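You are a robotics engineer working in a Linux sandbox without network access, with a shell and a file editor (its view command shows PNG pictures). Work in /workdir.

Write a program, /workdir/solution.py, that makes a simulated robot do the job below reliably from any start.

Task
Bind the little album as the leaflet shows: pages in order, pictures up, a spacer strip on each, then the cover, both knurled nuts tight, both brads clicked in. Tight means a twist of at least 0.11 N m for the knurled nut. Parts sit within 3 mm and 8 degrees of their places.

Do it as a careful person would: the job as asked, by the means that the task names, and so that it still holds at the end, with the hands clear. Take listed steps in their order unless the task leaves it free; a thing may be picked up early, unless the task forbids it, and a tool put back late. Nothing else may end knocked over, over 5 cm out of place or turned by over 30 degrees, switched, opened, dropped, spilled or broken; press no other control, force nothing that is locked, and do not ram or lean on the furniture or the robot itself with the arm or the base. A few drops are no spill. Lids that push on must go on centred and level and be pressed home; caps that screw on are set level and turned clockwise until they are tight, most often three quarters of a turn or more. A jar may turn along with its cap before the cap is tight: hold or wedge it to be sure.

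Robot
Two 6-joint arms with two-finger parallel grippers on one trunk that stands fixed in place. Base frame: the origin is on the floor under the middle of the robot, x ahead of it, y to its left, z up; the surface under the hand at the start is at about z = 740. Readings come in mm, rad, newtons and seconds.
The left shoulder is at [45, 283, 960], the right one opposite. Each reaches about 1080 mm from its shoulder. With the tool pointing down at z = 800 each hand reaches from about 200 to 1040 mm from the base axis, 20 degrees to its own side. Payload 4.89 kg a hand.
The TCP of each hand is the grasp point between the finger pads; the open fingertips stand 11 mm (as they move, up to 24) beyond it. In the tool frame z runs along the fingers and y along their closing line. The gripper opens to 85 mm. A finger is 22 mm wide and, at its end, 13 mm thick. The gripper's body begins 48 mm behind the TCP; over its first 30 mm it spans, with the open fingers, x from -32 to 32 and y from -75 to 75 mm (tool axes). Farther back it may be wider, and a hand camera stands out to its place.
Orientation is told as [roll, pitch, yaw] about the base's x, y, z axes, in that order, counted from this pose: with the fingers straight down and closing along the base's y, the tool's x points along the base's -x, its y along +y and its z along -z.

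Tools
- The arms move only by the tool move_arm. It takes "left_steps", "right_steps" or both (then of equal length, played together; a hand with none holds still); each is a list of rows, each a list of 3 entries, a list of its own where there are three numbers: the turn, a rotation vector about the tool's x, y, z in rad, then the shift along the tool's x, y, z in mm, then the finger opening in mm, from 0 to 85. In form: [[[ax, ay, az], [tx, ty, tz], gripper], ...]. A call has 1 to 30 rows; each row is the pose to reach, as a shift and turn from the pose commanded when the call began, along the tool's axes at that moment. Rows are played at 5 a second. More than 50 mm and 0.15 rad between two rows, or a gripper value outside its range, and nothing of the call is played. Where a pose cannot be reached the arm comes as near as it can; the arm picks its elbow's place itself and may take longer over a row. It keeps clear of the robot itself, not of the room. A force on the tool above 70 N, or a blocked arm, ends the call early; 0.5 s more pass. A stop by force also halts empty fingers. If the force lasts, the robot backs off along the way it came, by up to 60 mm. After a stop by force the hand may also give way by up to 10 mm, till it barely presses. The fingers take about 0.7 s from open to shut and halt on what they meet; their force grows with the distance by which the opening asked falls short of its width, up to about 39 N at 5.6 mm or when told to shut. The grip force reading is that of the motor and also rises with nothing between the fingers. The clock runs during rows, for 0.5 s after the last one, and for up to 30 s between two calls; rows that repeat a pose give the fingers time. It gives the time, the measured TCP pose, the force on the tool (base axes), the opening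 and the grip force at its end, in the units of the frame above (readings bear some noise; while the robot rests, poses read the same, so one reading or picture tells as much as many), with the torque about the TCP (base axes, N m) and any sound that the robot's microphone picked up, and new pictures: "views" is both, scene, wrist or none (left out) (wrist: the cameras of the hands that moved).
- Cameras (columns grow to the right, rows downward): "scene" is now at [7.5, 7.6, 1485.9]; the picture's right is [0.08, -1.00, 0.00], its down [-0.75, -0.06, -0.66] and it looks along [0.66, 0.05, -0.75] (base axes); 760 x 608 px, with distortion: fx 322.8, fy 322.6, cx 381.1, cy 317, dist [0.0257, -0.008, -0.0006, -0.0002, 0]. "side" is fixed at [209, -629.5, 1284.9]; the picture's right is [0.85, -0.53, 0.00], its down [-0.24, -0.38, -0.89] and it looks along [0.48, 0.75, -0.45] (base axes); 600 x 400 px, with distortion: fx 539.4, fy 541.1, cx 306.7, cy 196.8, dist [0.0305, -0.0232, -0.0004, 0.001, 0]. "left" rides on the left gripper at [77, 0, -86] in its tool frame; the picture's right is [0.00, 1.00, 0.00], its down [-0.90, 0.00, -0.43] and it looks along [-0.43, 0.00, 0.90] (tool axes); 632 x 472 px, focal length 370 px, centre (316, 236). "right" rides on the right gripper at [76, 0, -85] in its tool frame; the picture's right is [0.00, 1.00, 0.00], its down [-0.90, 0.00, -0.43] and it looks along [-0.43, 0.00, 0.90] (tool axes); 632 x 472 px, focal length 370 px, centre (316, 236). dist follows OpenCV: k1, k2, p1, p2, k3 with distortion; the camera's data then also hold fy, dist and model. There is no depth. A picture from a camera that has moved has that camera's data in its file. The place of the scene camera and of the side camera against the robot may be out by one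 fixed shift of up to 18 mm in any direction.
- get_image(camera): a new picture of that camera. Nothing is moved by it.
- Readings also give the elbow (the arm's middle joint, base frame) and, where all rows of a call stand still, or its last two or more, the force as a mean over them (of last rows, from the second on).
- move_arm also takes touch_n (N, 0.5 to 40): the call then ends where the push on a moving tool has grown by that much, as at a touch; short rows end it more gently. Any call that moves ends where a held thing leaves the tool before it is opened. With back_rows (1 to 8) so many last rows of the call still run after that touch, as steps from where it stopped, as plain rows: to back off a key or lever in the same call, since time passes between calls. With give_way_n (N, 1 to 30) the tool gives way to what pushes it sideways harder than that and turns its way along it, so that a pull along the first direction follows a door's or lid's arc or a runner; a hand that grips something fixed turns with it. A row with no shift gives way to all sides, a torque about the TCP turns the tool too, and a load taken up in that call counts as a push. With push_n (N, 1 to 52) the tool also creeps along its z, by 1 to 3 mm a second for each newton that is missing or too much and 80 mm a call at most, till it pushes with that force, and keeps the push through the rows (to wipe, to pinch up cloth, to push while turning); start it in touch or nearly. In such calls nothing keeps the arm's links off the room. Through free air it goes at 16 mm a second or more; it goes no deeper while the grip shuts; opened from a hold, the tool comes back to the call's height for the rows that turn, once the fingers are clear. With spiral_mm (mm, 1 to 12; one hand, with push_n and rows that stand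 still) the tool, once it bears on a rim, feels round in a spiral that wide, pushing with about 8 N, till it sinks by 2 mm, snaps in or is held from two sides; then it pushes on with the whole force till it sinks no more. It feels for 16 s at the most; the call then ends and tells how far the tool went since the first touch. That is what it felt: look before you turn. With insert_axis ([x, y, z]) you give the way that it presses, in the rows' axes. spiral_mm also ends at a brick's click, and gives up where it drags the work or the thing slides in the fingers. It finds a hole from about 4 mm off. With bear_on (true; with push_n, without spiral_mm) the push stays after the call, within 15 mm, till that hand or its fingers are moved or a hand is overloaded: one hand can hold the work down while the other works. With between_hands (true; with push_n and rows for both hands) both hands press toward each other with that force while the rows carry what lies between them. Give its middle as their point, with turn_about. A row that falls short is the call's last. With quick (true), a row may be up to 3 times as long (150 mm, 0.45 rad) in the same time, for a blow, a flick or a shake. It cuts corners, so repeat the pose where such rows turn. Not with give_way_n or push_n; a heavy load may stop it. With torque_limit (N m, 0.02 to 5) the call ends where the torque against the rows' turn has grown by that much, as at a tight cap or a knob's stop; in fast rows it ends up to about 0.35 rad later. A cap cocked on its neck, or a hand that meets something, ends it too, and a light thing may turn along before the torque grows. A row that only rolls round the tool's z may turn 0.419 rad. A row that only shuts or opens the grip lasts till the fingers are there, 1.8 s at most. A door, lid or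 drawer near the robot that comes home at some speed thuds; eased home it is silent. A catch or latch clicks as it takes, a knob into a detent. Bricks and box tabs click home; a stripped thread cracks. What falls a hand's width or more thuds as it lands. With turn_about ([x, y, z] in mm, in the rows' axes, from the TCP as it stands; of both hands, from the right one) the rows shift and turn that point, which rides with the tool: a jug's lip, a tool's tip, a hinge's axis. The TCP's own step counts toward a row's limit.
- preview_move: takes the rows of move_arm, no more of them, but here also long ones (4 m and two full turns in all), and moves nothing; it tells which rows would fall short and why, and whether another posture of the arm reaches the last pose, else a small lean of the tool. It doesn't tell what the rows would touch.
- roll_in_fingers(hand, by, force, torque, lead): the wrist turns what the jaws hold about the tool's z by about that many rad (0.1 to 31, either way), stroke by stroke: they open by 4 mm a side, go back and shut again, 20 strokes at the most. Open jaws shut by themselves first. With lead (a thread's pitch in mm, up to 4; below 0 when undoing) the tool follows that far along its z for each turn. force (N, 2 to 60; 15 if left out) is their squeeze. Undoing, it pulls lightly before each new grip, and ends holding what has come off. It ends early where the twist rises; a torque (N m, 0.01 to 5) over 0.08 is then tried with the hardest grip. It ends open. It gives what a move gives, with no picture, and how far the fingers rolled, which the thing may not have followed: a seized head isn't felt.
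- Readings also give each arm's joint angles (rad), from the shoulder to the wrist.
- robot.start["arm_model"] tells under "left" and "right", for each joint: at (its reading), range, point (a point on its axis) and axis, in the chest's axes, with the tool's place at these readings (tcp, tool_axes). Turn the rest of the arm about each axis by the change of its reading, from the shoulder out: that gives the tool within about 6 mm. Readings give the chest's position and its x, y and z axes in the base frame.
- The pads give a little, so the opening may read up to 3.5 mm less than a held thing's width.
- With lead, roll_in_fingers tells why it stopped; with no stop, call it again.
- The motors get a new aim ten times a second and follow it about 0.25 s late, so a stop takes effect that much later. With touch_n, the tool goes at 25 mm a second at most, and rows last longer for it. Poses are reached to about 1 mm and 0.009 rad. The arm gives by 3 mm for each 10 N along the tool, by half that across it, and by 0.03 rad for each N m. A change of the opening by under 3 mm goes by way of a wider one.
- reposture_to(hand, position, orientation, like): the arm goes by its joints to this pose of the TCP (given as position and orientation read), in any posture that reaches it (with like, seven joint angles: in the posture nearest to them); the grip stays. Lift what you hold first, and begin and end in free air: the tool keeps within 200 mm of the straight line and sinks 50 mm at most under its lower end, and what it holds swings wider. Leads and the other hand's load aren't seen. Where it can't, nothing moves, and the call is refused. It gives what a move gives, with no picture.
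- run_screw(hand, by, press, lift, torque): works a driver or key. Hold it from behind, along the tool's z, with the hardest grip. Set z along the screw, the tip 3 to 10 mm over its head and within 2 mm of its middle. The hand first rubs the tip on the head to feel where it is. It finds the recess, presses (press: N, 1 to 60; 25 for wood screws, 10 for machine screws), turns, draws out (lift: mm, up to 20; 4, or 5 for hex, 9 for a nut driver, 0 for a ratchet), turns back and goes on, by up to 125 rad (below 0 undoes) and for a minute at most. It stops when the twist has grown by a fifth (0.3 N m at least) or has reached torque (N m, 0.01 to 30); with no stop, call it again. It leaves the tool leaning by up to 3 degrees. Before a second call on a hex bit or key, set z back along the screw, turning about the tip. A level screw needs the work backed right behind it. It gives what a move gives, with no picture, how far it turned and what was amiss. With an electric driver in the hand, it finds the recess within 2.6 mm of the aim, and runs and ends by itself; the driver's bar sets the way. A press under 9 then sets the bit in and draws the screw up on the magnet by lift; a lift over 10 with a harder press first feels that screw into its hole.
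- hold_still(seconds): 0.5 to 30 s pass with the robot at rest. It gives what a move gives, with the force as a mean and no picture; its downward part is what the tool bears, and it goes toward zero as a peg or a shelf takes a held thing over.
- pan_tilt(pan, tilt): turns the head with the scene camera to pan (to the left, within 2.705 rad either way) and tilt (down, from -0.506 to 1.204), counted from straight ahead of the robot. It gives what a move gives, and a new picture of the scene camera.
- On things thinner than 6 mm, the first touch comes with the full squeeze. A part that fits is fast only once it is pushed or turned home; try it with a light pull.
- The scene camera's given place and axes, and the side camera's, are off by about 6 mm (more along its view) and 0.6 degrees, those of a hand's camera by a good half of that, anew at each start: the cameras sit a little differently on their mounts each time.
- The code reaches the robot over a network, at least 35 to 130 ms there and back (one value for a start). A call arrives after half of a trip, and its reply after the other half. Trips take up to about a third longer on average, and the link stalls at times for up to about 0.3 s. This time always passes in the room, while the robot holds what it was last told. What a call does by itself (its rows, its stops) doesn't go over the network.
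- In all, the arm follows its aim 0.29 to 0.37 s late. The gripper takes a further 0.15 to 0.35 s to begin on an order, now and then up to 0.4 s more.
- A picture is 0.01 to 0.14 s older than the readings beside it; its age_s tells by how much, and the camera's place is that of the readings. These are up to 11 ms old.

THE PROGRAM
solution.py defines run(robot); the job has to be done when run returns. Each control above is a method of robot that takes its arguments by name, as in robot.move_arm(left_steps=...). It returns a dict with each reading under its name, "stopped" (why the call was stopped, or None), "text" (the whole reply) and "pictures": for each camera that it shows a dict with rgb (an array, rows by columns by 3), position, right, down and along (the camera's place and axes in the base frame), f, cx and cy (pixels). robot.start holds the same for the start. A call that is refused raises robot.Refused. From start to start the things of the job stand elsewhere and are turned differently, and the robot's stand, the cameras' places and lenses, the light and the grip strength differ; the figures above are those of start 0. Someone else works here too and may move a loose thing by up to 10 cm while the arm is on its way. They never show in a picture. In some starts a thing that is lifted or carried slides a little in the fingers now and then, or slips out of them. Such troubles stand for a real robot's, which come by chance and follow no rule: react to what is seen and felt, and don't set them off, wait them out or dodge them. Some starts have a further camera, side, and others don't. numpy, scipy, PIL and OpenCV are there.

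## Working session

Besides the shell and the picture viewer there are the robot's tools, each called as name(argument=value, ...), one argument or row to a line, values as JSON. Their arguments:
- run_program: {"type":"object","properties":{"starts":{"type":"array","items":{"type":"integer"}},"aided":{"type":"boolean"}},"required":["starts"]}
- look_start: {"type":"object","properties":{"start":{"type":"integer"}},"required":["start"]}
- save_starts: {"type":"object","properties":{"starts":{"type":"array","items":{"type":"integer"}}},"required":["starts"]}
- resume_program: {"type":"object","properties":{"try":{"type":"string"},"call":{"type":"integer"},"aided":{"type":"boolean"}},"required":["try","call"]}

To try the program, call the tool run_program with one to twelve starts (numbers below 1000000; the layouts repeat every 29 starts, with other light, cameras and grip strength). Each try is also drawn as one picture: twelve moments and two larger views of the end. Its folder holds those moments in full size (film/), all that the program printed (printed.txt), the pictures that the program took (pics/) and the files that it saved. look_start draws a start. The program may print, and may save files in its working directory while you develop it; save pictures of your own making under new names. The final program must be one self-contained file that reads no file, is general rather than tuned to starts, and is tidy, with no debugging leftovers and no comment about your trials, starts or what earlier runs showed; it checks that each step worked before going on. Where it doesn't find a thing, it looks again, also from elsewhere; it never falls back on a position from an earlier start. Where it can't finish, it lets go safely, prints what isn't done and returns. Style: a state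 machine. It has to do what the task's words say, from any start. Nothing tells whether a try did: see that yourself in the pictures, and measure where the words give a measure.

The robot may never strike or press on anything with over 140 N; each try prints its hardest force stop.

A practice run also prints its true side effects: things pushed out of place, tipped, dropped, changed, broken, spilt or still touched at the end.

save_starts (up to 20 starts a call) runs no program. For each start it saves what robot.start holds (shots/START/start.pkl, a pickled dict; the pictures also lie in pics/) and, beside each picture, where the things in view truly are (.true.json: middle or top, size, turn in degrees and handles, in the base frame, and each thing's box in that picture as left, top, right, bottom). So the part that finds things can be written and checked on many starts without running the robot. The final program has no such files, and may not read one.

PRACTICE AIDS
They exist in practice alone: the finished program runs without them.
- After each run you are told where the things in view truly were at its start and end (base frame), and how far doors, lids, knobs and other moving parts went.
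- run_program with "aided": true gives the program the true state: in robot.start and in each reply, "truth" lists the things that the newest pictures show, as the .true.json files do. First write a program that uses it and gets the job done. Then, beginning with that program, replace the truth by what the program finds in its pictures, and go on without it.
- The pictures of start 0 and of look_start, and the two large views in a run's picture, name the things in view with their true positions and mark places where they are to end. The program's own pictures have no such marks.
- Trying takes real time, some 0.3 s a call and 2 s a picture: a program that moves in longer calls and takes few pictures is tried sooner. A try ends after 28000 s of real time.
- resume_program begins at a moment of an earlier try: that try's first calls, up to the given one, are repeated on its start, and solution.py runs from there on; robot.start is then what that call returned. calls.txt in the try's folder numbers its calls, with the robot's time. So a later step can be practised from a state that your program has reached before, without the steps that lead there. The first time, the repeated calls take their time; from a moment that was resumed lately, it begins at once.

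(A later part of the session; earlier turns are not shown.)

```bash
cd /workdir && cat src/p4_arm.py src/p5_plans.py
```

```text
# ---------------------------------------------------------------------------
# The arms
# ---------------------------------------------------------------------------

NOTHING = np.zeros((0, 3))


class Stuck(Exception):
    """The job cannot go on."""


class Arm:
    """One arm: its readings, its reach and its moves, all in the board's frame."""

    SIDE_OFFSET, WRIST_OFFSET, WRIST_TO_TCP = 133.3, 99.7, 242.0
    LONGEST, TWIST_RANGE, MOST_ACROSS = 806.0, 2.85, 190.0

    def __init__(self, robot, side):
        self.robot, self.side = robot, side
        self.sign = 1 if side == "left" else -1
        start = robot.start
        self.shoulder = np.add(start["chest position"], start["arm_model"][side]["point"][0])
        self.board = np.eye(4)
        self.read(start)
        self.aim = self.tcp.copy()
        self.opening = min(self.width, 85.0)
        picture = start["pictures"][side]
        self.stated_eye = inv(self.tcp) @ pose(picture["position"], camera_axes(picture))
        self.eye = self.stated_eye.copy()
        self.felt = np.zeros(2, np.float32)

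    def rebase(self, shift):
        """Goes over to a board frame that has this pose in the present one."""
        self.board = self.board @ shift
        self.tcp, self.aim = inv(shift) @ self.tcp, inv(shift) @ self.aim
        self.shoulder = apply(inv(shift), self.shoulder)

    def read(self, reply):
        self.reply = reply
        angles = Rotation.from_euler("xyz", reply[self.side + "_orientation"])
        self.tcp = inv(self.board) @ pose(reply[self.side + "_position"], angles.as_matrix() @ DOWN_AXES)
        self.width = reply[self.side + "_grip_width"]
        self.grip_force = reply[self.side + "_grip_force"]
        self.force = np.array(reply[self.side + "_wrist_force"])
        self.torque = np.array(reply[self.side + "_wrist_torque"])

    def free_yaw(self, frame):
        """The tool's yaw at this place with the last joint in the middle of its range."""
        wrist = frame[:3, 3] - self.WRIST_TO_TCP * frame[:3, 2] - self.shoulder
        offset = math.asin(self.SIDE_OFFSET / max(norm(wrist[:2]), 200))
        return math.atan2(wrist[1], wrist[0]) + self.sign * offset

    def twist(self, frame):
        """How far the last joint is from the middle of its range."""
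        return wrap(hand_angles(frame)[0] - self.free_yaw(frame))

    def reaches(self, frame):
        yaw = self.free_yaw(frame)
        across = np.array([-math.sin(yaw), math.cos(yaw), 0])
        wrist = (frame[:3, 3] - self.WRIST_TO_TCP * frame[:3, 2] + self.sign * self.SIDE_OFFSET * across
                 - self.WRIST_OFFSET * unit(np.cross(frame[:3, 2], across)))
        return (250 < norm(wrist - self.shoulder) < self.LONGEST and self.sign * frame[1, 3] > -self.MOST_ACROSS
                and abs(self.twist(frame)) < self.TWIST_RANGE - 0.3)

    def path(self, start, end, step):
        """Poses from start to end; the yaw goes the way that keeps the last joint in range."""
        first, last = (np.r_[frame[:3, 3], self.free_yaw(frame) + self.twist(frame), hand_angles(frame)[1:]]
                       for frame in (start, end))
        change = last - first
        turns = max((abs(change[3]) + 0.5 * norm(change[4:])) / 0.14, norm(change[3:]) / 0.135)
        count = math.ceil(max(norm(change[:3]) / step, turns, 1))
        between = [first + change * k / count for k in range(1, count + 1)]
        return [pose(numbers[:3], hand_axes(*numbers[3:])) for numbers in between]

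    def play(self, frames, views=None, **options):
        """Moves through these poses, one for each row. Returns why it stopped, if it did."""
        if len(frames) > 30:
            return self.play(frames[:25], **options) or self.play(frames[25:], views, **options)
        rows, vector = [], np.zeros(3)
        for frame in frames:
            step = inv(self.aim) @ frame
            short = turn_vector(step)
            vector = min((short, short - 2 * math.pi * unit(short)), key=lambda choice: norm(choice - vector))
            rows.append([vector.round(5).tolist(), step[:3, 3].round(3).tolist(), float(self.opening)])
        self.read(self.robot.move_arm(**{self.side + "_steps": rows}, **options, **({"views": views} if views else {})))
        stopped = self.reply["stopped"] or ""
        if "lies on the row" in stopped:
            way = unit(frames[-1][:3, 3] - self.aim[:3, 3])
            self.aim = shifted(self.aim, way * np.dot(self.tcp[:3, 3] - self.aim[:3, 3], way))
        elif stopped or "push_n" in options:
            self.aim = self.tcp.copy()
        else:
            self.aim = frames[-1]
        if norm(self.force) < 3:
            lag = np.clip(self.aim[:3, 3] - self.tcp[:3, 3], -0.7, 0.7)
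            slack = np.clip(turn_vector(self.aim[:3, :3] @ self.tcp[:3, :3].T), -0.004, 0.004)
            self.aim = pose(self.tcp[:3, 3] + lag, turn(slack) @ self.tcp[:3, :3])
        return stopped

    def move(self, frame, step=40.0, rest=0, **options):
        return self.play(self.path(self.aim, frame, step) + [frame] * rest, **options)

    def rise(self, distance, step=15.0, **options):
        return self.move(shifted(self.aim, UP * distance), step, **options)

    def lower(self, z, touch):
        """Goes straight down to a height, or until the tool touches something."""
        return self.move(at_height(self.aim, z), step=3.0, touch_n=touch)

    def press(self, force, **options):
        """Pushes straight down, whichever way the tool leans."""
        down = self.aim[:3, :3].T @ -UP
        leaning = {"insert_axis": down.round(4).tolist()} if down[2] < 0.999 else {}
        return self.play([self.aim] * 5, push_n=force, **leaning, **options)

    def roll(self, angle, step=0.4, lead=0.0, **options):
        """Turns the tool about its own z, clockwise seen from above, following a thread of that lead."""
        angles = np.linspace(0, angle, math.ceil(abs(angle) / step) + 1)[1:]
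        return self.play([self.aim @ pose([0, 0, lead * a / (2 * math.pi)], spin(a)) for a in angles], **options)

    def grip(self, opening):
        self.opening = opening
        return self.play([self.aim])

    def holds(self):
        return self.width > self.opening + 1.0

    def settle(self, frame, within=0.55, tries=2):
        """Takes out what is left between the measured pose and the wanted one."""
        for _ in range(tries):
            miss = frame[:3, 3] - self.tcp[:3, 3]
            slack = turn_vector(frame[:3, :3] @ self.tcp[:3, :3].T)
            if norm(miss[:2]) < within and abs(miss[2]) < within + 0.2 and norm(slack) < 0.008:
                break
            self.move(pose(self.aim[:3, 3] + 0.8 * miss, turn(0.5 * slack) @ self.aim[:3, :3]), rest=1)

    def travel(self, target, bench, load=NOTHING, **options):
        """Moves to the target over whatever is in the way. load is the points of a held part, in the tool's frame."""
        points = np.vstack([hand_points(self.opening), load])
        frames = [self.aim] + self.path(self.aim, target, 40.0)
        floors = np.array([bench.safe_height(frame, points) for frame in frames])
        floors[1:-1] = np.maximum(floors[1:-1], np.maximum(floors[:-2], floors[2:]))
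        rows = np.arange(len(frames))
        heights = (floors - 25 * abs(rows - rows[:, None])).max(axis=1)
        frames = [at_height(frame, max(z, frame[2, 3])) for frame, z in zip(frames, heights)]
        if frames[0][2, 3] > self.aim[2, 3] + 1:
            stopped = self.rise(frames[0][2, 3] - self.aim[2, 3])
            if stopped:
                return stopped
        if frames[-1][2, 3] > target[2, 3] + 0.1:
            frames += frames[-1:] + self.path(frames[-1], target, 15.0)
        return self.play(frames[1:] + [target], **options)

    def park(self, bench):
        spot = pose([-200, self.sign * 440, 220], hand_axes(0))
        if norm(self.tcp[:3, 3] - spot[:3, 3]) > 20:
            self.travel(spot, bench)

    def viewpoint(self, target, distance, yaw, aside=0.0, lean=(0.0, 0.0)):
        """A pose in reach from which the camera sees the target ahead of the fingers, as nearly as it can."""
        outward = unit((target - self.shoulder)[:2])
        in_tool = self.eye[:3, 3] + distance * np.array([-0.22, 0, 0.975]) + [0, aside, 0]
        for extra in np.arange(0, 1.6, 0.05):
            more, back = min(extra, 0.8), 400 * max(extra - 0.8, 0)
            axes = hand_axes(yaw, lean[0] + more * outward[1], lean[1] - more * outward[0])
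            frame = pose(target - axes @ in_tool - back * np.r_[outward, 0], axes)
            if self.reaches(shifted(frame, 15 * UP)):
                return frame
        raise Stuck("a spot that has to be looked at is out of reach")

    def look(self, bench, *viewpoint, **options):
        self.opening = 28.0
        frame = self.viewpoint(*viewpoint, **options)
        frame = at_height(frame, max(frame[2, 3], bench.safe_height(frame, hand_points(self.opening))))
        self.travel(frame, bench, views="wrist")
        return View(self)


# ---------------------------------------------------------------------------
# Planning how to take a part and where to put it
# ---------------------------------------------------------------------------

STEEPEST_LEAN = 0.8
LEAN_AT_ALBUM = {"page": 0.22, "strip": 0.22, "nut": 0.02, "brad": 0.45}


@dataclass
class Grasp:
    """The tool's pose on a part, the part's width between the pads and the opening to come down with."""
    arm: Arm
    frame: np.ndarray
    width: float
    opening: float
    cost: float


@dataclass
class Plan:
    """A grasp and the pose to bring the part to: its seat, or a clear spot to take it from again."""
    grasp: Grasp
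    goal: np.ndarray
    to_seat: bool


def lean_of(frame):
    return math.pi - tilt(frame)


def closing_axes(kind, place):
    """Directions along which the fingers may shut on a part, each with a cost."""
    if kind.flat:
        across = unit(np.cross(place[:3, 1], UP)) if kind is STRIP else place[:3, 0]
        return [(across, 0.0), (-across, 0.0)]
    count = 12 if kind is BRAD else 24
    axes = [(place[:3, :3] @ spin(k * 2 * math.pi / count)[0], 2.0 * (kind is BRAD and k % 2)) for k in range(count)]
    if tilt(place) > 0.2:
        axes += [(side * unit(np.cross(place[:3, 2], UP)), 3.0 * (kind is BRAD)) for side in (-1, 1)]
    return [(axis, cost + 4 * abs(axis[2])) for axis, cost in axes if abs(axis[2]) < 0.38]


def approaches(kind, place):
    """The tool's axes for each way of coming down on a part, with a cost."""
    for across, cost in closing_axes(kind, place):
        down = unit(across * across[2] - UP)
        upright = np.c_[np.cross(across, down), across, down]
        if kind.flat:
            along = place[:3, 1] @ upright
            square = math.atan(-along[2] / along[0])
            leans = square + np.array([0, -0.1, 0.1, -0.2, 0.2, -0.35, 0.35, -0.55, 0.55])
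        else:
            normal = -place[:3, 2] @ upright
            square = math.atan2(normal[0], normal[2])
            leans = np.r_[square + np.array([0, -0.2, 0.2, -0.4, 0.4]), [-0.75, -0.4, 0, 0.4, 0.75] if abs(square) > 0.2 else []]
        for lean in leans:
            axes = upright @ turn([0, lean, 0])
            if lean_of(axes) < STEEPEST_LEAN:
                yield axes, cost + (12 if kind.flat else 5) * min(abs(lean - square), 0.6) + 0.5 * abs(lean)


def grasp_at(kind, place, frame, gap, bench, grid):
    """Centres the tool on the part and sinks it as far as there is room.

    Returns its pose, the part's width and how far the pads reach over their contacts, or None."""
    skin = apply(inv(frame) @ place, kind.skin)
    skin = skin[abs(skin[:, 0]) < 10.5]
    if len(skin) < 6:
        return None
    low, high = skin[:, 1].min(), skin[:, 1].max()
    width, deepest = high - low, skin[:, 2].max() - kind.spare
    if not kind.flat and width < 17:
        return None
    frame = frame @ pose([0, (low + high) / 2, deepest - tip_reach(width - 2)])
    points = hand_points(width + 2 * gap, width)
    back = max(0.0, 0.8 - bench.clearances(grid, frame, points).min()) / -frame[2, 2]
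    frame = frame @ pose([0, 0, -back])
    overlap = deepest - back - max(skin[abs(skin[:, 1] - side) < 0.5, 2].min() for side in (low, high))
    if overlap < (1.6 if kind.flat else 4.0) or bench.clearances(grid, frame, points).min() < 0.7:
        return None
    return frame, width, overlap


def grasps(kind, place, arms, bench, grid, failed=()):
    """The ways to take a part that leave the hand clear of a height map, the best first."""
    found = []
    offsets = [0, -7, 7, -14, 14, -21, 21, -30, 30, -40, 40] if kind.flat else [0, -5, 5]
    for (axes, cost), offset in itertools.product(approaches(kind, place), offsets):
        start = pose(place[:3, 3] + offset * axes[:, 0], axes)
        for gap in (6.0, 3.0):
            fit = grasp_at(kind, place, start, gap, bench, grid)
            if fit:
                frame, width, overlap = fit
                wider = np.vstack([hand_points(width + 2 * gap + 5) + [dx, 0, 0] for dx in (-3, 3)])
                total = (cost + abs(offset) * (0.1 if kind.flat else 0.6) + 0.5 * (6 - gap)
                         + max(0.0, (3 if kind.flat else 7) - overlap)
                         + 3 * (bench.clearances(grid, frame, wider).min() < -1)
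                         + 4 * sum(norm(frame[:3, 3] - old[:3, 3]) < 9 and abs(frame[:3, 1] @ old[:3, 1]) > 0.9 for old in failed))
                found += [Grasp(arm, frame, width, width + 2 * gap, total + effort(arm, arm.aim, frame))
                          for arm in arms if arm.reaches(shifted(frame, 30 * UP))]
                break
    return sorted(found, key=lambda grasp: grasp.cost)


def effort(arm, start, end):
    return norm(end[:3, 3] - start[:3, 3]) / 300 + 0.3 * abs(arm.twist(end) - arm.twist(start))


def release_lift(bench, grid, frame, width):
    """How far above a pose the hand has to stop so that it can open."""
    return max(0.0, 0.5 - bench.clearances(grid, frame, hand_points(width + 8, width + 2)).min())


def plan_to_seat(kind, sighting, options, bench, grid):
    """Straight to the album, which needs a part whose lie in the fingers can be trusted."""
    if not (sighting.level or kind is BRAD):
        return None
    pairs = []
    for grasp in options[:300]:
        held = inv(grasp.frame) @ sighting.place
        if abs(held[0, 3]) < {"nut": 1, "brad": 6}.get(kind.family, 24):
            for seat in bench.seats(kind):
                frame = seat @ inv(held)
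                if lean_of(frame) < LEAN_AT_ALBUM[kind.family]:
                    pairs.append((grasp.cost + effort(grasp.arm, grasp.frame, frame), grasp, seat, frame))
    for _, grasp, seat, frame in sorted(pairs, key=lambda pair: pair[0]):
        hover = shifted(frame, UP * (POST_TOP + 8 + kind.rest - seat[2, 3]))
        if grasp.arm.reaches(hover) and release_lift(bench, grid, frame, grasp.width) < (8 if kind.flat else 0.1):
            return Plan(grasp, seat, True)
    return None


def righted(kind, held, yaw):
    """The tool's axes that bring a held part as near to level as leaning about the closing line can."""
    if kind.flat:
        lean = math.atan(held[2, 1] / held[0, 1])
    else:
        lean = math.atan2(held[0, 2], -held[2, 2])
    return hand_axes(yaw) @ turn([0, np.clip(lean, -0.75, 0.75), 0])


def clear_spots(kind, near, arms, bench):
    """Spots on the felt, in reach of an arm that can work at the album, the handiest first, and the room around them."""
    room = cv2.distanceTransform(np.uint8((bench.cautious == 0) & (bench.floor == 0)), cv2.DIST_L2, 5)

    def reaches_down(arm, point):
        frame = pose([*point[:2], 90], hand_axes(0))
        return arm.reaches(pose(frame[:3, 3], hand_axes(arm.free_yaw(frame))))

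    seat = bench.seats(kind)[0][:3, 3]
    placers = [arm for arm in arms if reaches_down(arm, seat)] or [min(arms, key=lambda arm: norm(arm.shoulder - seat))]
    spots = corners(np.arange(-170, 91, 10), np.arange(-330, 331, 10), [0])
    space = bench.lookup(room, spots)
    costs = norm(spots - near[:3, 3], axis=1) + 0.5 * norm(spots, axis=1) - 5 * np.minimum(space, 50)
    enough = kind.skin[:, 0].max() + 22
    return [spots[k] for k in np.argsort(costs) if space[k] > enough
            and any(reaches_down(arm, spots[k] + [15, 0, 0]) for arm in placers)], room


def aside_goal(kind, arm, held, width, spots, room, bench):
    """The pose in which to let go of a held part at one of these spots, or None."""
    for spot, change in itertools.product(spots, np.array([0, 1, -1, 2, -2, 3, -3]) * math.pi / 6):
        axes = righted(kind, held, hand_angles(arm.aim)[0] + change)
        goal = pose(spot, axes @ held[:3, :3])
        points = apply(goal, kind.points)
        if bench.lookup(room, points).min() > 7:
            goal = shifted(goal, -UP * points[:, 2].min())
            frame = goal @ inv(held)
            lift = release_lift(bench, bench.cautious, frame, width)
            if arm.reaches(shifted(frame, 40 * UP)) and lift < 8:
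                return shifted(goal, UP * lift)
    return None


def plan_aside(kind, sighting, options, arms, bench):
    """To a clear spot, where the part comes to lie level and in reach."""
    def cost(grasp):
        held = inv(grasp.frame) @ sighting.place
        return grasp.cost + (0 if kind.flat else 12 * max(0.0, tilt(righted(kind, held, 0) @ held[:3, :3]) - 0.3))

    spots, room = clear_spots(kind, sighting.place, arms, bench)
    for grasp in sorted(options, key=cost)[:12]:
        goal = aside_goal(kind, grasp.arm, inv(grasp.frame) @ sighting.place, grasp.width, spots[:150], room, bench)
        if goal is not None:
            return Plan(grasp, goal, False)
    return None


def plan_drag(place, arms, bench):
    """For a strip that is hemmed in or too far: the arm, and where its shut fingers press on it and slide it to."""
    level = pose(place[:3, 3], spin(heading(place)))
    ways = [(length + 40 * abs(angle), pose(length * spin(way)[0], spin(angle)))
            for length in (5, 10, 15, 20, 30, 45, 60) for way in np.arange(8) * math.pi / 4 for angle in (0, -0.1, 0.1, -0.4, 0.4)]
    fingertips = np.vstack([hand_points(0) + [0, dy, 0] for dy in (-1.5, 1.5)])

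    def slides(frame, points, motion, room):
        steps = [level @ pose(share * motion[:3, 3], spin(share * heading(motion))) @ inv(level) for share in np.linspace(0, 1, 6)]
        return all(bench.clearances(bench.cautious, step @ frame, points).min() > room for step in steps)

    def can_be_taken(end):
        for yaw, offset in itertools.product((-math.pi / 2, math.pi / 2), (0, -20, 20, -40, 40)):
            start = pose(end[:3, 3] + offset * end[:3, 1], hand_axes(heading(end) + yaw))
            fit = grasp_at(STRIP, end, start, 4.5, bench, bench.cautious)
            if fit and any(arm.reaches(shifted(fit[0], 50 * UP)) for arm in arms):
                return True
        return False

    for _, motion in sorted(ways, key=lambda way: way[0]):
        end = level @ motion
        if end[0, 3] < TABLE_FRONT + 7 or not slides(place, STRIP.skin * [0.75, 0.97, 0], motion, -1) or not can_be_taken(end):
            continue
        for lean, aside, side, arm in itertools.product((0, 0.3, 0.5), (0, -4, 4, -8, 8), (-1, 1), arms):
            if lean:
                axes = hand_axes(heading(level) + (side + 1) * math.pi / 2) @ turn([0, lean, 0])
            else:
                axes = hand_axes(heading(level) + side * math.pi / 2)
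            contact = [11 * np.sign(-axes[2, 0]) if lean else 0, 0, tip_reach(0)]
            frame = pose(apply(level, [aside, 0, STRIP.rest]) - axes @ contact, axes)
            if arm.reaches(shifted(frame, 30 * UP)) and slides(frame, fingertips, motion, 1):
                return arm, frame, end @ inv(level) @ frame
    return None
```

```bash
cd /workdir && cat src/p6_job.py; cat src/dev_record.py
```

```text
# ---------------------------------------------------------------------------
# The job, as a state machine
# ---------------------------------------------------------------------------

class State(enum.Enum):
    LOCATE_BOARD = enum.auto()
    CALIBRATE = enum.auto()
    NEXT_STEP = enum.auto()
    SURVEY = enum.auto()
    FIND = enum.auto()
    PLAN = enum.auto()
    DRAG = enum.auto()
    PICK = enum.auto()
    CARRY = enum.auto()
    SET_ASIDE = enum.auto()
    STACK = enum.auto()
    THREAD = enum.auto()
    TIGHTEN = enum.auto()
    CLICK = enum.auto()
    CHECK = enum.auto()
    FINISH = enum.auto()
    GIVE_UP = enum.auto()
    END = enum.auto()


class Job:
    """Each state is a method of the same name that does its work and returns the next state."""

    HEAD_POSES = [(0.1, 0.85), (0.5, 0.85), (-0.4, 0.85), (0.1, 0.6), (0.1, 1.1)]
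    STATIONS = {"right": [(-130, -60), (-130, -310), (70, -310), (70, -60)], "left": [(-130, 230), (70, 230)]}
    MOST_PLANS, MOST_SURVEYS = 14, 4
    SEATING_TORQUE, TIGHT_TORQUE = 0.07, 0.17

    def __init__(self, robot):
        self.robot, self.bench = robot, Bench()
        self.arms = [Arm(robot, side) for side in ("right", "left")]
        self.scene, self.head_poses = robot.start["pictures"]["scene"], list(self.HEAD_POSES)
        self.located = False
        self.guesses = {}       # for each kind, the poses where such a part may lie
        self.kind = None        # the kind of part of the present step
        self.sighting = None    # that part as it was last seen
        self.route = None       # the plan for it
        self.held = None        # its pose in the tool's frame while it is in the fingers
        self.failed = []        # the grasps that did not work in this step
        self.plans = self.surveys = 0

    def run(self):
        state = State.LOCATE_BOARD
        while state is not State.END:
            try:
                state = getattr(self, state.name.lower())()
            except (Stuck, self.robot.Refused) as trouble:
                print(f"Stopped in {state.name}: {trouble}")
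                state = State.END if state is State.GIVE_UP else State.GIVE_UP

    # -- Helpers -------------------------------------------------------------

    def use(self, arm):
        """Sends the other arm out of the way."""
        for other in self.arms:
            if other is not arm:
                other.park(self.bench)
        self.arm = arm
        return arm

    def load(self):
        return apply(self.held, self.kind.points)

    def look_again_at(self, place):
        self.guesses[self.kind].insert(0, place)
        return State.FIND

    def let_go(self):
        """Opens the fingers a little and returns where the part then is."""
        place = self.arm.tcp @ self.held
        self.arm.grip(min(self.route.grasp.width + 8, 85.0))
        self.held = None
        return place

    def has_lost_part(self, stopped):
        return "left the tool" in stopped or not self.arm.holds()

    def touch_height(self, x, y, expected):
        """The height at which the shut fingers touch something at this spot."""
        arm, tip = self.arm, tip_reach(0)
        arm.opening = 0.0
        yaw = min((0.0, -math.pi / 2, math.pi / 2), key=lambda choice: abs(choice - hand_angles(arm.aim)[0]))
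        arm.travel(pose([x, y, expected + tip + 10], hand_axes(yaw)), self.bench)
        arm.lower(expected + tip - 4, touch=3)
        return arm.tcp[2, 3] - tip

    # -- Finding the board ---------------------------------------------------

    def locate_board(self):
        votes, board = board_from_scene(self.scene) if self.scene else (0.0, None)
        self.scene = None
        if votes > 2.5:
            for arm in self.arms:
                arm.rebase(inv(arm.board) @ board)
            self.located = True
            return State.CALIBRATE
        if not self.head_poses:
            raise Stuck("the project board was not found")
        for arm in self.arms:
            arm.move(inv(arm.board) @ pose([400, arm.sign * 450, 1080], hand_axes(0)))
        pan, down = self.head_poses.pop(0)
        self.scene = self.robot.pan_tilt(pan=pan, tilt=down)["pictures"]["scene"]
        return State.LOCATE_BOARD

    def calibrate(self):
        """Each arm measures the board, and its own camera's mount, from several sides of the jig."""
        for arm in self.arms:
            self.use(arm)
            jig = np.zeros(3)
            views = [arm.look(self.bench, jig, 300, 0)]
            felt = corners(np.arange(-170, 90, 4), np.arange(-300, 80, 4), [0])[:, None]
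            in_view = views[0].sample(np.uint8(views[0].free), felt) > 0
            arm.felt = np.median(views[0].sample(log_tints(views[0].image), felt)[in_view], axis=0)
            views[0].update()
            score, shift = jig_from_view(views[0])
            if score < 0.6:
                return State.LOCATE_BOARD
            arm.rebase(shift)
            for distance, yaw, lean in ((215, -1.3, (0, 0)), (215, 0, (-0.4, 0)), (215, 1.3, (0, -0.1)), (230, 0, (0, 0.22))):
                views.append(arm.look(self.bench, jig, distance, arm.sign * yaw, lean=(arm.sign * lean[0], lean[1])))
            for reaches in ((14, 10, 6, 3), (6, 3, 2), (3, 2)):
                for view in views:
                    view.update()
                numbers, count, share = fit_board(views, self.bench, np.array([5, 5, 5, 0.6, 0.6, 0.6, 10, 10, 1, 3]), reaches)
                arm.eye = arm.eye @ nudge(numbers[:6])
                arm.rebase(board_shift(numbers[6:]))
            if count < 300 or share < 0.7:
                arm.eye = arm.stated_eye.copy()
                return State.LOCATE_BOARD
            error = self.touch_height(-8, 0, BACK_COVER_TOP) - BACK_COVER_TOP
            note("cal", arm.side, arm.board[:3, 3], heading(arm.board), count, share, error)
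            if abs(error) < 2.5:
                arm.rebase(pose(UP * error))
                arm.eye = pose(-UP * error) @ arm.eye
        return State.NEXT_STEP

    def follow_board(self, view):
        """Keeps up with the board if it has been nudged."""
        numbers, count, share = fit_board([view], self.bench, np.array([1e-3] * 6 + [4, 4, 1e-3, 1]), (8, 4, 2))
        note("board", numbers[6:], count, share)
        if count > 60 and share > 0.7 and norm(numbers[6:8]) + 0.4 * abs(numbers[9]) > 0.9:
            for arm in self.arms:
                arm.rebase(board_shift(numbers[6:]))
            view.update()

    # -- Finding a part ------------------------------------------------------

    def next_step(self):
        if len(self.bench.placed) == len(LEAFLET_STEPS):
            return State.FINISH
        self.kind = LEAFLET_STEPS[len(self.bench.placed)]
        self.failed, self.plans, self.surveys = [], 0, 0
        return State.FIND

    def survey(self):
        """Looks over the whole table, each time from other places, and notes where the parts seem to lie."""
        if self.surveys == self.MOST_SURVEYS:
            raise Stuck(f"no {self.kind.name} was found")
        yaw, shift = [(0, (0, 0)), (0.7, (-40, 60)), (-0.7, (40, -60)), (0, (90, 0))][self.surveys]
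        self.surveys += 1
        views = []
        for arm in sorted(self.arms, key=lambda arm: arm is not self.arm):
            self.use(arm)
            views += [arm.look(self.bench, np.r_[np.add(station, shift), 0], 330, yaw) for station in self.STATIONS[arm.side]]
        self.bench.note_loose(views, np.zeros(3), 700)
        for kind in {kind for kind in LEAFLET_STEPS[len(self.bench.placed):] if kind.flat == self.kind.flat}:
            heights = [kind.rest + z for z in ((RAIL_TOP,) if kind.family == "page" else (-BOARD_THICKNESS, 3))]
            found = spot(kind, views, self.bench, np.zeros(3), 520, heights)
            found.sort(key=lambda pair: (pair[0] < 0.65, norm(pair[1][:2, 3]) if kind is STRIP else -pair[0]))
            note("survey", kind.name, [(round(score, 2), place[:2, 3]) for score, place in found])
            self.guesses[kind] = [place for _, place in found]
        return State.FIND

    def find(self):
        """Looks closely, from two sides, at the next spot where the part may lie."""
        kind, bench = self.kind, self.bench
        if not self.guesses.get(kind):
            return State.SURVEY
        guess = self.guesses[kind].pop(0)
        arm = self.use(self.arms[int(guess[1, 3] > 70)])
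        for _ in range(3):
            centre = guess[:3, 3]
            middle = arm.free_yaw(pose(centre, hand_axes(0)))
            yaw = middle + wrap(heading(guess) + math.pi / 2 - middle, math.pi) if kind.flat else 0.0
            views = [arm.look(bench, centre, 210 if kind.flat else 180, yaw, aside) for aside in (-55, 55)]
            top = min(bench.fixed[bench.window(centre, 50)].max(), POST_TOP) if abs(centre[0]) < 90 else RAIL_TOP
            found = spot(kind, views, bench, centre, 170, kind.rest + np.arange(-BOARD_THICKNESS, max(top, RAIL_TOP) + 1, 9))
            found = [place for score, place in found if score > 0.55]
            if not found:
                break
            guess = min(found, key=lambda place: norm(place[:2, 3] - centre[:2]))
            if norm(guess[:2, 3] - centre[:2]) < 30 and (not kind.flat or abs(wrap(heading(guess) + math.pi / 2 - yaw, math.pi)) < 0.6):
                self.sighting = fit_part(kind, views, bench, guess)
                note("seen", kind.name, self.sighting)
                if self.sighting.agreement < 0.7 or not bench.may_hold_parts(*self.sighting.place[:2, 3]):
                    break
                bench.note_loose(views, centre, 110, but=(kind, self.sighting.place))
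                self.guesses[kind] = [other for other in self.guesses[kind] if norm(other[:2, 3] - guess[:2, 3]) > 12]
                return State.PLAN
        return State.FIND

    def plan(self):
        kind, sighting, bench = self.kind, self.sighting, self.bench
        self.plans += 1
        if self.plans > self.MOST_PLANS:
            raise Stuck(f"the {kind.name} could not be put in its place")
        if kind.flat and self.is_seated(sighting.place, 2.5):
            return self.accept(bench.seats(kind)[0])
        for grid in (bench.cautious, bench.fixed):
            options = grasps(kind, sighting.place, self.arms, bench, grid, self.failed)
            self.route = plan_to_seat(kind, sighting, options, bench, grid) or plan_aside(kind, sighting, options, self.arms, bench)
            if self.route:
                note("plan", self.route)
                return State.PICK
            if kind is STRIP and grid is bench.cautious:
                self.route = plan_drag(sighting.place, self.arms, bench)
                if self.route:
                    return State.DRAG
        return State.FIND

    # -- Taking and carrying -------------------------------------------------

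    def drag(self):
        """Slides a strip into the open with the shut fingertips."""
        arm, start, end = self.route
        self.use(arm).opening = 0.0
        arm.travel(shifted(start, 10 * UP), self.bench)
        arm.lower(start[2, 3] - 3, touch=3)
        if arm.tcp[2, 3] < start[2, 3] + 3:
            arm.move(at_height(end, arm.aim[2, 3]), step=2.0, push_n=4)
        return self.look_again_at(end @ inv(start) @ self.sighting.place)

    def pick(self):
        kind, place, grasp, bench = self.kind, self.sighting.place, self.route.grasp, self.bench
        arm = self.use(grasp.arm)
        arm.opening = grasp.opening
        above = at_height(grasp.frame, max(grasp.frame[2, 3] + 28, bench.safe_height(grasp.frame, hand_points(grasp.opening))))
        arm.travel(above, bench, views="wrist")
        matcher = Matcher(kind, [View(arm)], bench, place)
        now = matcher.refine(place, [5, 5, 0, 0, 0, 10 * kind.flat], (3, 1), axes=np.eye(3))
        note("before", now[:3, 3] - place[:3, 3], wrap(heading(now) - heading(place)), matcher.agreement(now))
        if matcher.agreement(now) < 0.55 or norm(now[:3, 3] - place[:3, 3]) > 3 or abs(wrap(heading(now) - heading(place))) > 0.08:
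            return self.look_again_at(place)
        arm.settle(above, within=0.9, tries=1)
        touched = arm.lower(grasp.frame[2, 3], touch=3)
        if arm.tcp[2, 3] > grasp.frame[2, 3] + 1.5:
            self.failed.append(grasp.frame)
            return self.look_again_at(place)
        arm.settle(at_height(grasp.frame, max(grasp.frame[2, 3], arm.tcp[2, 3] + 0.8)) if touched else grasp.frame, within=0.7, tries=1)
        self.held = inv(grasp.frame) @ place
        self.held[[0, 2], 3] = (inv(arm.tcp) @ place)[[0, 2], 3]
        arm.grip(grasp.width - 8 if self.route.to_seat else 0.0)
        if not arm.holds() or (self.route.to_seat and not -5 < arm.width - grasp.width < 2.5):
            self.failed.append(grasp.frame)
            return self.look_again_at(self.let_go())
        return State.CARRY if self.route.to_seat else State.SET_ASIDE

    def carry(self):
        """Brings the part over its seat and sees whether it still lies in the fingers as it was taken."""
        kind, arm, bench = self.kind, self.arm, self.bench
        frame = self.route.goal @ inv(self.held)
        hover = at_height(frame, bench.safe_height(frame, np.vstack([hand_points(arm.width), self.load()])))
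        if self.has_lost_part(arm.travel(hover, bench, self.load(), views="wrist")):
            return self.look_again_at(at_height(self.let_go(), kind.rest))
        view = View(arm)
        expected = view.hand @ self.held
        matcher = Matcher(kind, [view], bench, expected)
        seen = matcher.refine(expected, [8, 0.3, 8 if kind.flat else 0, 0, 30 if kind.flat else 0, 0], axes=view.hand[:3, :3])
        slide = (seen - expected)[:3, 3] @ view.hand[:3, :3]
        swung = norm(turn_vector(inv(expected) @ seen))
        note("in hand", slide, swung, matcher.agreement(seen), matcher.cost(expected), matcher.cost(seen))
        if norm(slide) > 3 or swung > 0.08 or matcher.agreement(seen) < 0.6:
            if matcher.agreement(seen) > 0.6:
                self.held = inv(view.hand) @ seen
            return self.reroute()
        arm.settle(hover)
        return State.STACK if kind.flat else State.THREAD if kind is NUT else State.CLICK

    def reroute(self):
        """Changes the plan for the held part: it is to be put down and taken afresh."""
        spots, room = clear_spots(self.kind, self.arm.tcp, self.arms, self.bench)
        goal = aside_goal(self.kind, self.arm, self.held, self.route.grasp.width, spots, room, self.bench)
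        if goal is None:
            raise Stuck(f"there is no room to put the {self.kind.name} down")
        self.route = Plan(self.route.grasp, goal, False)
        return State.SET_ASIDE

    def set_aside(self):
        arm, frame = self.arm, self.route.goal @ inv(self.held)
        if self.has_lost_part(arm.travel(shifted(frame, 15 * UP), self.bench, self.load())):
            return self.look_again_at(at_height(self.let_go(), self.kind.rest))
        if self.kind is STRIP and arm.width < 7:
            frame = at_height(frame, frame[2, 3] + 4) @ pose(axes=turn([0.45, 0, 0]))
            arm.move(shifted(frame, 15 * UP))
        if arm.lower(frame[2, 3] + 0.3, touch=2.5):
            arm.rise(0.7)
        return self.look_again_at(levelled(self.let_go(), self.kind.rest))

    # -- Putting a part in its place -----------------------------------------

    def feed(self, z, slack, force):
        """Lowers the held part to a height of the tool, feeling for the way where it catches. Tells if it got there."""
        arm = self.arm
        for _ in range(3):
            arm.lower(z, touch=4)
            if arm.tcp[2, 3] < z + slack or not arm.holds():
                break
            arm.press(force, spiral_mm=3)
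            if arm.tcp[2, 3] < z + slack or not arm.holds():
                break
        return arm.tcp[2, 3] < z + slack and arm.holds()

    def start_over(self):
        """After a part would not go in."""
        if not self.arm.holds():
            self.let_go()
            return self.look_again_at(self.route.goal)
        return self.reroute()

    def stack(self):
        frame = self.route.goal @ inv(self.held)
        lift = max(0.8, release_lift(self.bench, self.bench.cautious, frame, self.route.grasp.width))
        under_shoulder = COVER_TOP - 0.5 - (self.route.goal[2, 3] - self.kind.rest)
        if not self.feed(frame[2, 3] + lift, 2.0, 6) and self.arm.holds() and self.arm.tcp[2, 3] - frame[2, 3] > min(under_shoulder, 13):
            return self.start_over()
        self.let_go()
        return State.CHECK

    def thread(self):
        """Sets the nut on its post and gives it the first turn."""
        arm, frame = self.arm, self.route.goal @ inv(self.held)
        if not self.feed(frame[2, 3] + THREAD_START - COVER_TOP - 2, 4.0, 5):
            return self.start_over()
        arm.roll(arm.twist(arm.aim) + arm.TWIST_RANGE, lead=THREAD_PITCH, torque_limit=self.SEATING_TORQUE)
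        self.let_go()
        return State.TIGHTEN

    def tighten(self):
        """Runs the nut down stroke by stroke, then turns it slowly until it resists with the full torque."""
        arm, seated = self.arm, False
        post = [*self.route.goal[:2, 3], COVER_TOP + 4.5 + tip_reach(22)]
        for _ in range(18):
            arm.roll(arm.twist(arm.aim) - (1.0 if seated else arm.TWIST_RANGE) or 0.01)
            arm.settle(pose(post, hand_axes(hand_angles(arm.aim)[0])), within=0.7)
            arm.grip(14.0)
            if not arm.holds():
                break
            before = arm.torque[2]
            if seated:
                stopped = arm.roll(1.5, step=0.06, lead=THREAD_PITCH, torque_limit=self.TIGHT_TORQUE)
            else:
                stopped = arm.roll(arm.twist(arm.aim) + arm.TWIST_RANGE, lead=THREAD_PITCH, torque_limit=self.SEATING_TORQUE)
            tight = seated and "torque" in stopped
            note("stroke", before, arm.torque[2], arm.twist(arm.tcp))
            seated = "torque" in stopped
            arm.grip(31.0)
            if tight:
                top = self.touch_height(*post[:2], COVER_TOP + 12)
                note("nut top", top)
                if top > COVER_TOP + 14:
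                    raise Stuck("the knurled nut jammed above the cover")
                return State.CHECK
        arm.grip(31.0)
        return self.look_again_at(self.route.goal)

    def click(self):
        """Presses the brad into its hole until it snaps, or at least holds against a light pull."""
        arm, frame = self.arm, self.route.goal @ inv(self.held)
        arm.lower(frame[2, 3] - 1, touch=4)
        clicked = "snap" in arm.reply["text"]
        for force in (10, 16):
            if clicked or not arm.holds():
                break
            arm.press(force, spiral_mm=3)
            clicked = "snap" in arm.reply["text"]
        note("brad", clicked, arm.tcp[2, 3] - frame[2, 3])
        if not clicked and arm.holds() and arm.tcp[2, 3] < frame[2, 3] + 1.5:
            arm.move(shifted(frame, 1.5 * UP), step=1.0, rest=2)
            clicked = arm.force[2] < -1.8
        if not clicked:
            return self.start_over()
        self.let_go()
        return State.CHECK

    def is_seated(self, place, height):
        return any(norm((place - seat)[:2, 3]) < 2.5 and abs((place - seat)[2, 3]) < height and tilt(place) < 0.3
                   and (not self.kind.flat or abs(wrap(heading(place) - heading(seat))) < 0.06) for seat in self.bench.seats(self.kind))

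    def accept(self, seat):
        self.bench.placed.append((self.kind, seat))
        self.bench.refresh()
        return State.NEXT_STEP

    def check(self):
        """Looks at the album to see that the part sits where it belongs."""
        kind, seat, arm = self.kind, self.route.goal, self.arm
        view = arm.look(self.bench, seat[:3, 3], 200, hand_angles(arm.aim)[0] if abs(arm.twist(arm.aim)) < 2 else 0.0)
        self.follow_board(view)
        matcher = Matcher(kind, [view], self.bench, seat)
        place = matcher.refine(seat, [5, 5, 5, 10, 0, 10] if kind.flat else [5, 5, 0, 0, 0, 0])
        note("check", kind.name, (place - seat)[:3, 3], turn_vector(inv(seat) @ place), matcher.agreement(place))
        if matcher.agreement(place) > 0.65 and self.is_seated(place, 5):
            return self.accept(seat)
        return self.look_again_at(seat)

    # -- Ending --------------------------------------------------------------

    def finish(self):
        for arm in sorted(self.arms, key=lambda arm: arm is not self.arm):
            arm.park(self.bench)
        print("The album is bound.")
        return State.END

    def give_up(self):
        left = LEAFLET_STEPS[len(self.bench.placed):]
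        print("Not done:", ", ".join(kind.name for kind in left))
        if self.held is not None:
            self.arm.lower(tip_reach(0) - BOARD_THICKNESS, touch=3)
            self.let_go()
        if self.located:
            for arm in sorted(self.arms, key=lambda arm: arm is not self.arm):
                arm.park(self.bench)
        return State.END


def run(robot):
    Job(robot).run()


# ---- development only: record the calls
import pickle, builtins, time as _time, traceback
_logf = open('log.txt', 'w')
def print(*a):
    t = ' '.join(str(x) for x in a); _logf.write(t + '\n'); _logf.flush()
    if t.startswith(('Stopped', 'Not done', 'The album')): builtins.print(t)
np.set_printoptions(suppress=True, linewidth=200, precision=2)
def _fmt(x):
    if isinstance(x, (float, np.floating)): return '%.3f' % x
    if isinstance(x, Sighting): return 'at %s yaw %.2f tilt %.2f level %s agr %.2f' % (x.place[:3, 3], heading(x.place), tilt(x.place), x.level, x.agreement)
    if isinstance(x, Plan):
        g = x.grasp; return '%s at %s ang %s w %.1f open %.1f cost %.1f -> %s %s yaw %.2f tilt %.2f' % (g.arm.side, g.frame[:3, 3], hand_angles(g.frame), g.width, g.opening, g.cost, 'seat' if x.to_seat else 'ASIDE', x.goal[:3, 3], heading(x.goal), tilt(x.goal))
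    return x
def note(*a): print(' *', *[_fmt(x) for x in a])
def _wrap_state(name):
    f = getattr(Job, name)
    def g(self):
        self.robot.tag = name; print(name.upper(), self.kind.name if self.kind else '', '#%d' % len(self.robot.calls))
        self.robot.frames.append((len(self.robot.calls), [(a.side, a.eye, a.board, a.felt) for a in self.arms], [(LEAFLET_STEPS.index(k), p) for k, p in self.bench.placed], self.held, self.sighting))
        return f(self)
    setattr(Job, name, g)
for _s in State:
    if _s is not State.END: _wrap_state(_s.name.lower())
class Recorder:
    def __init__(s, robot):
        s._r = robot; s.start = robot.start; s.Refused = robot.Refused; s.calls = []; s.tag = ''; s.frames = []
        s.calls.append(('start', {}, s._pack(robot.start), ''))
    def _pack(s, r):
        r = dict(r)
        r['pictures'] = {k: {**v, 'rgb': cv2.imencode('.png', v['rgb'])[1]} for k, v in (r.get('pictures') or {}).items()}
        return r
    def __getattr__(s, name):
        f = getattr(s._r, name)
        def call(**kw):
            r = f(**kw); s.calls.append((name, kw, s._pack(r), s.tag))
            side = 'left' if 'left_steps' in kw else 'right'
            if name == 'move_arm':
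                rows = kw[side + '_steps']
                print('   #%d t%.0f %s n%d g%.0f' % (len(s.calls) - 1, r['time_s'], side[0], len(rows), rows[-1][2]), {k: v for k, v in kw.items() if 'steps' not in k} or '',
                      r[side + '_position'], r[side + '_orientation'], 'w', r[side + '_grip_width'], r[side + '_grip_force'], 'F', r[side + '_wrist_force'], 'Tz', r[side + '_wrist_torque'][2],
                      [l[:110] for l in r['text'].split('\n') if not l.startswith(('left', 'right', 'chest', 'head', 'time', 'truth'))] or '')
            return r
        return call
_run = run
def run(robot):
    rec = Recorder(robot); t = _time.process_time()
    try:
        _run(rec)
    except Exception:
        print(traceback.format_exc()); builtins.print(traceback.format_exc()[-600:])
    finally:
        print('cpu', _time.process_time() - t)
        pickle.dump(rec.calls, open('calls.pkl', 'wb'))
        pickle.dump([(n, a, p, h, None if g is None else g.place) for n, a, p, h, g in rec.frames], open('frames.pkl', 'wb'))
```

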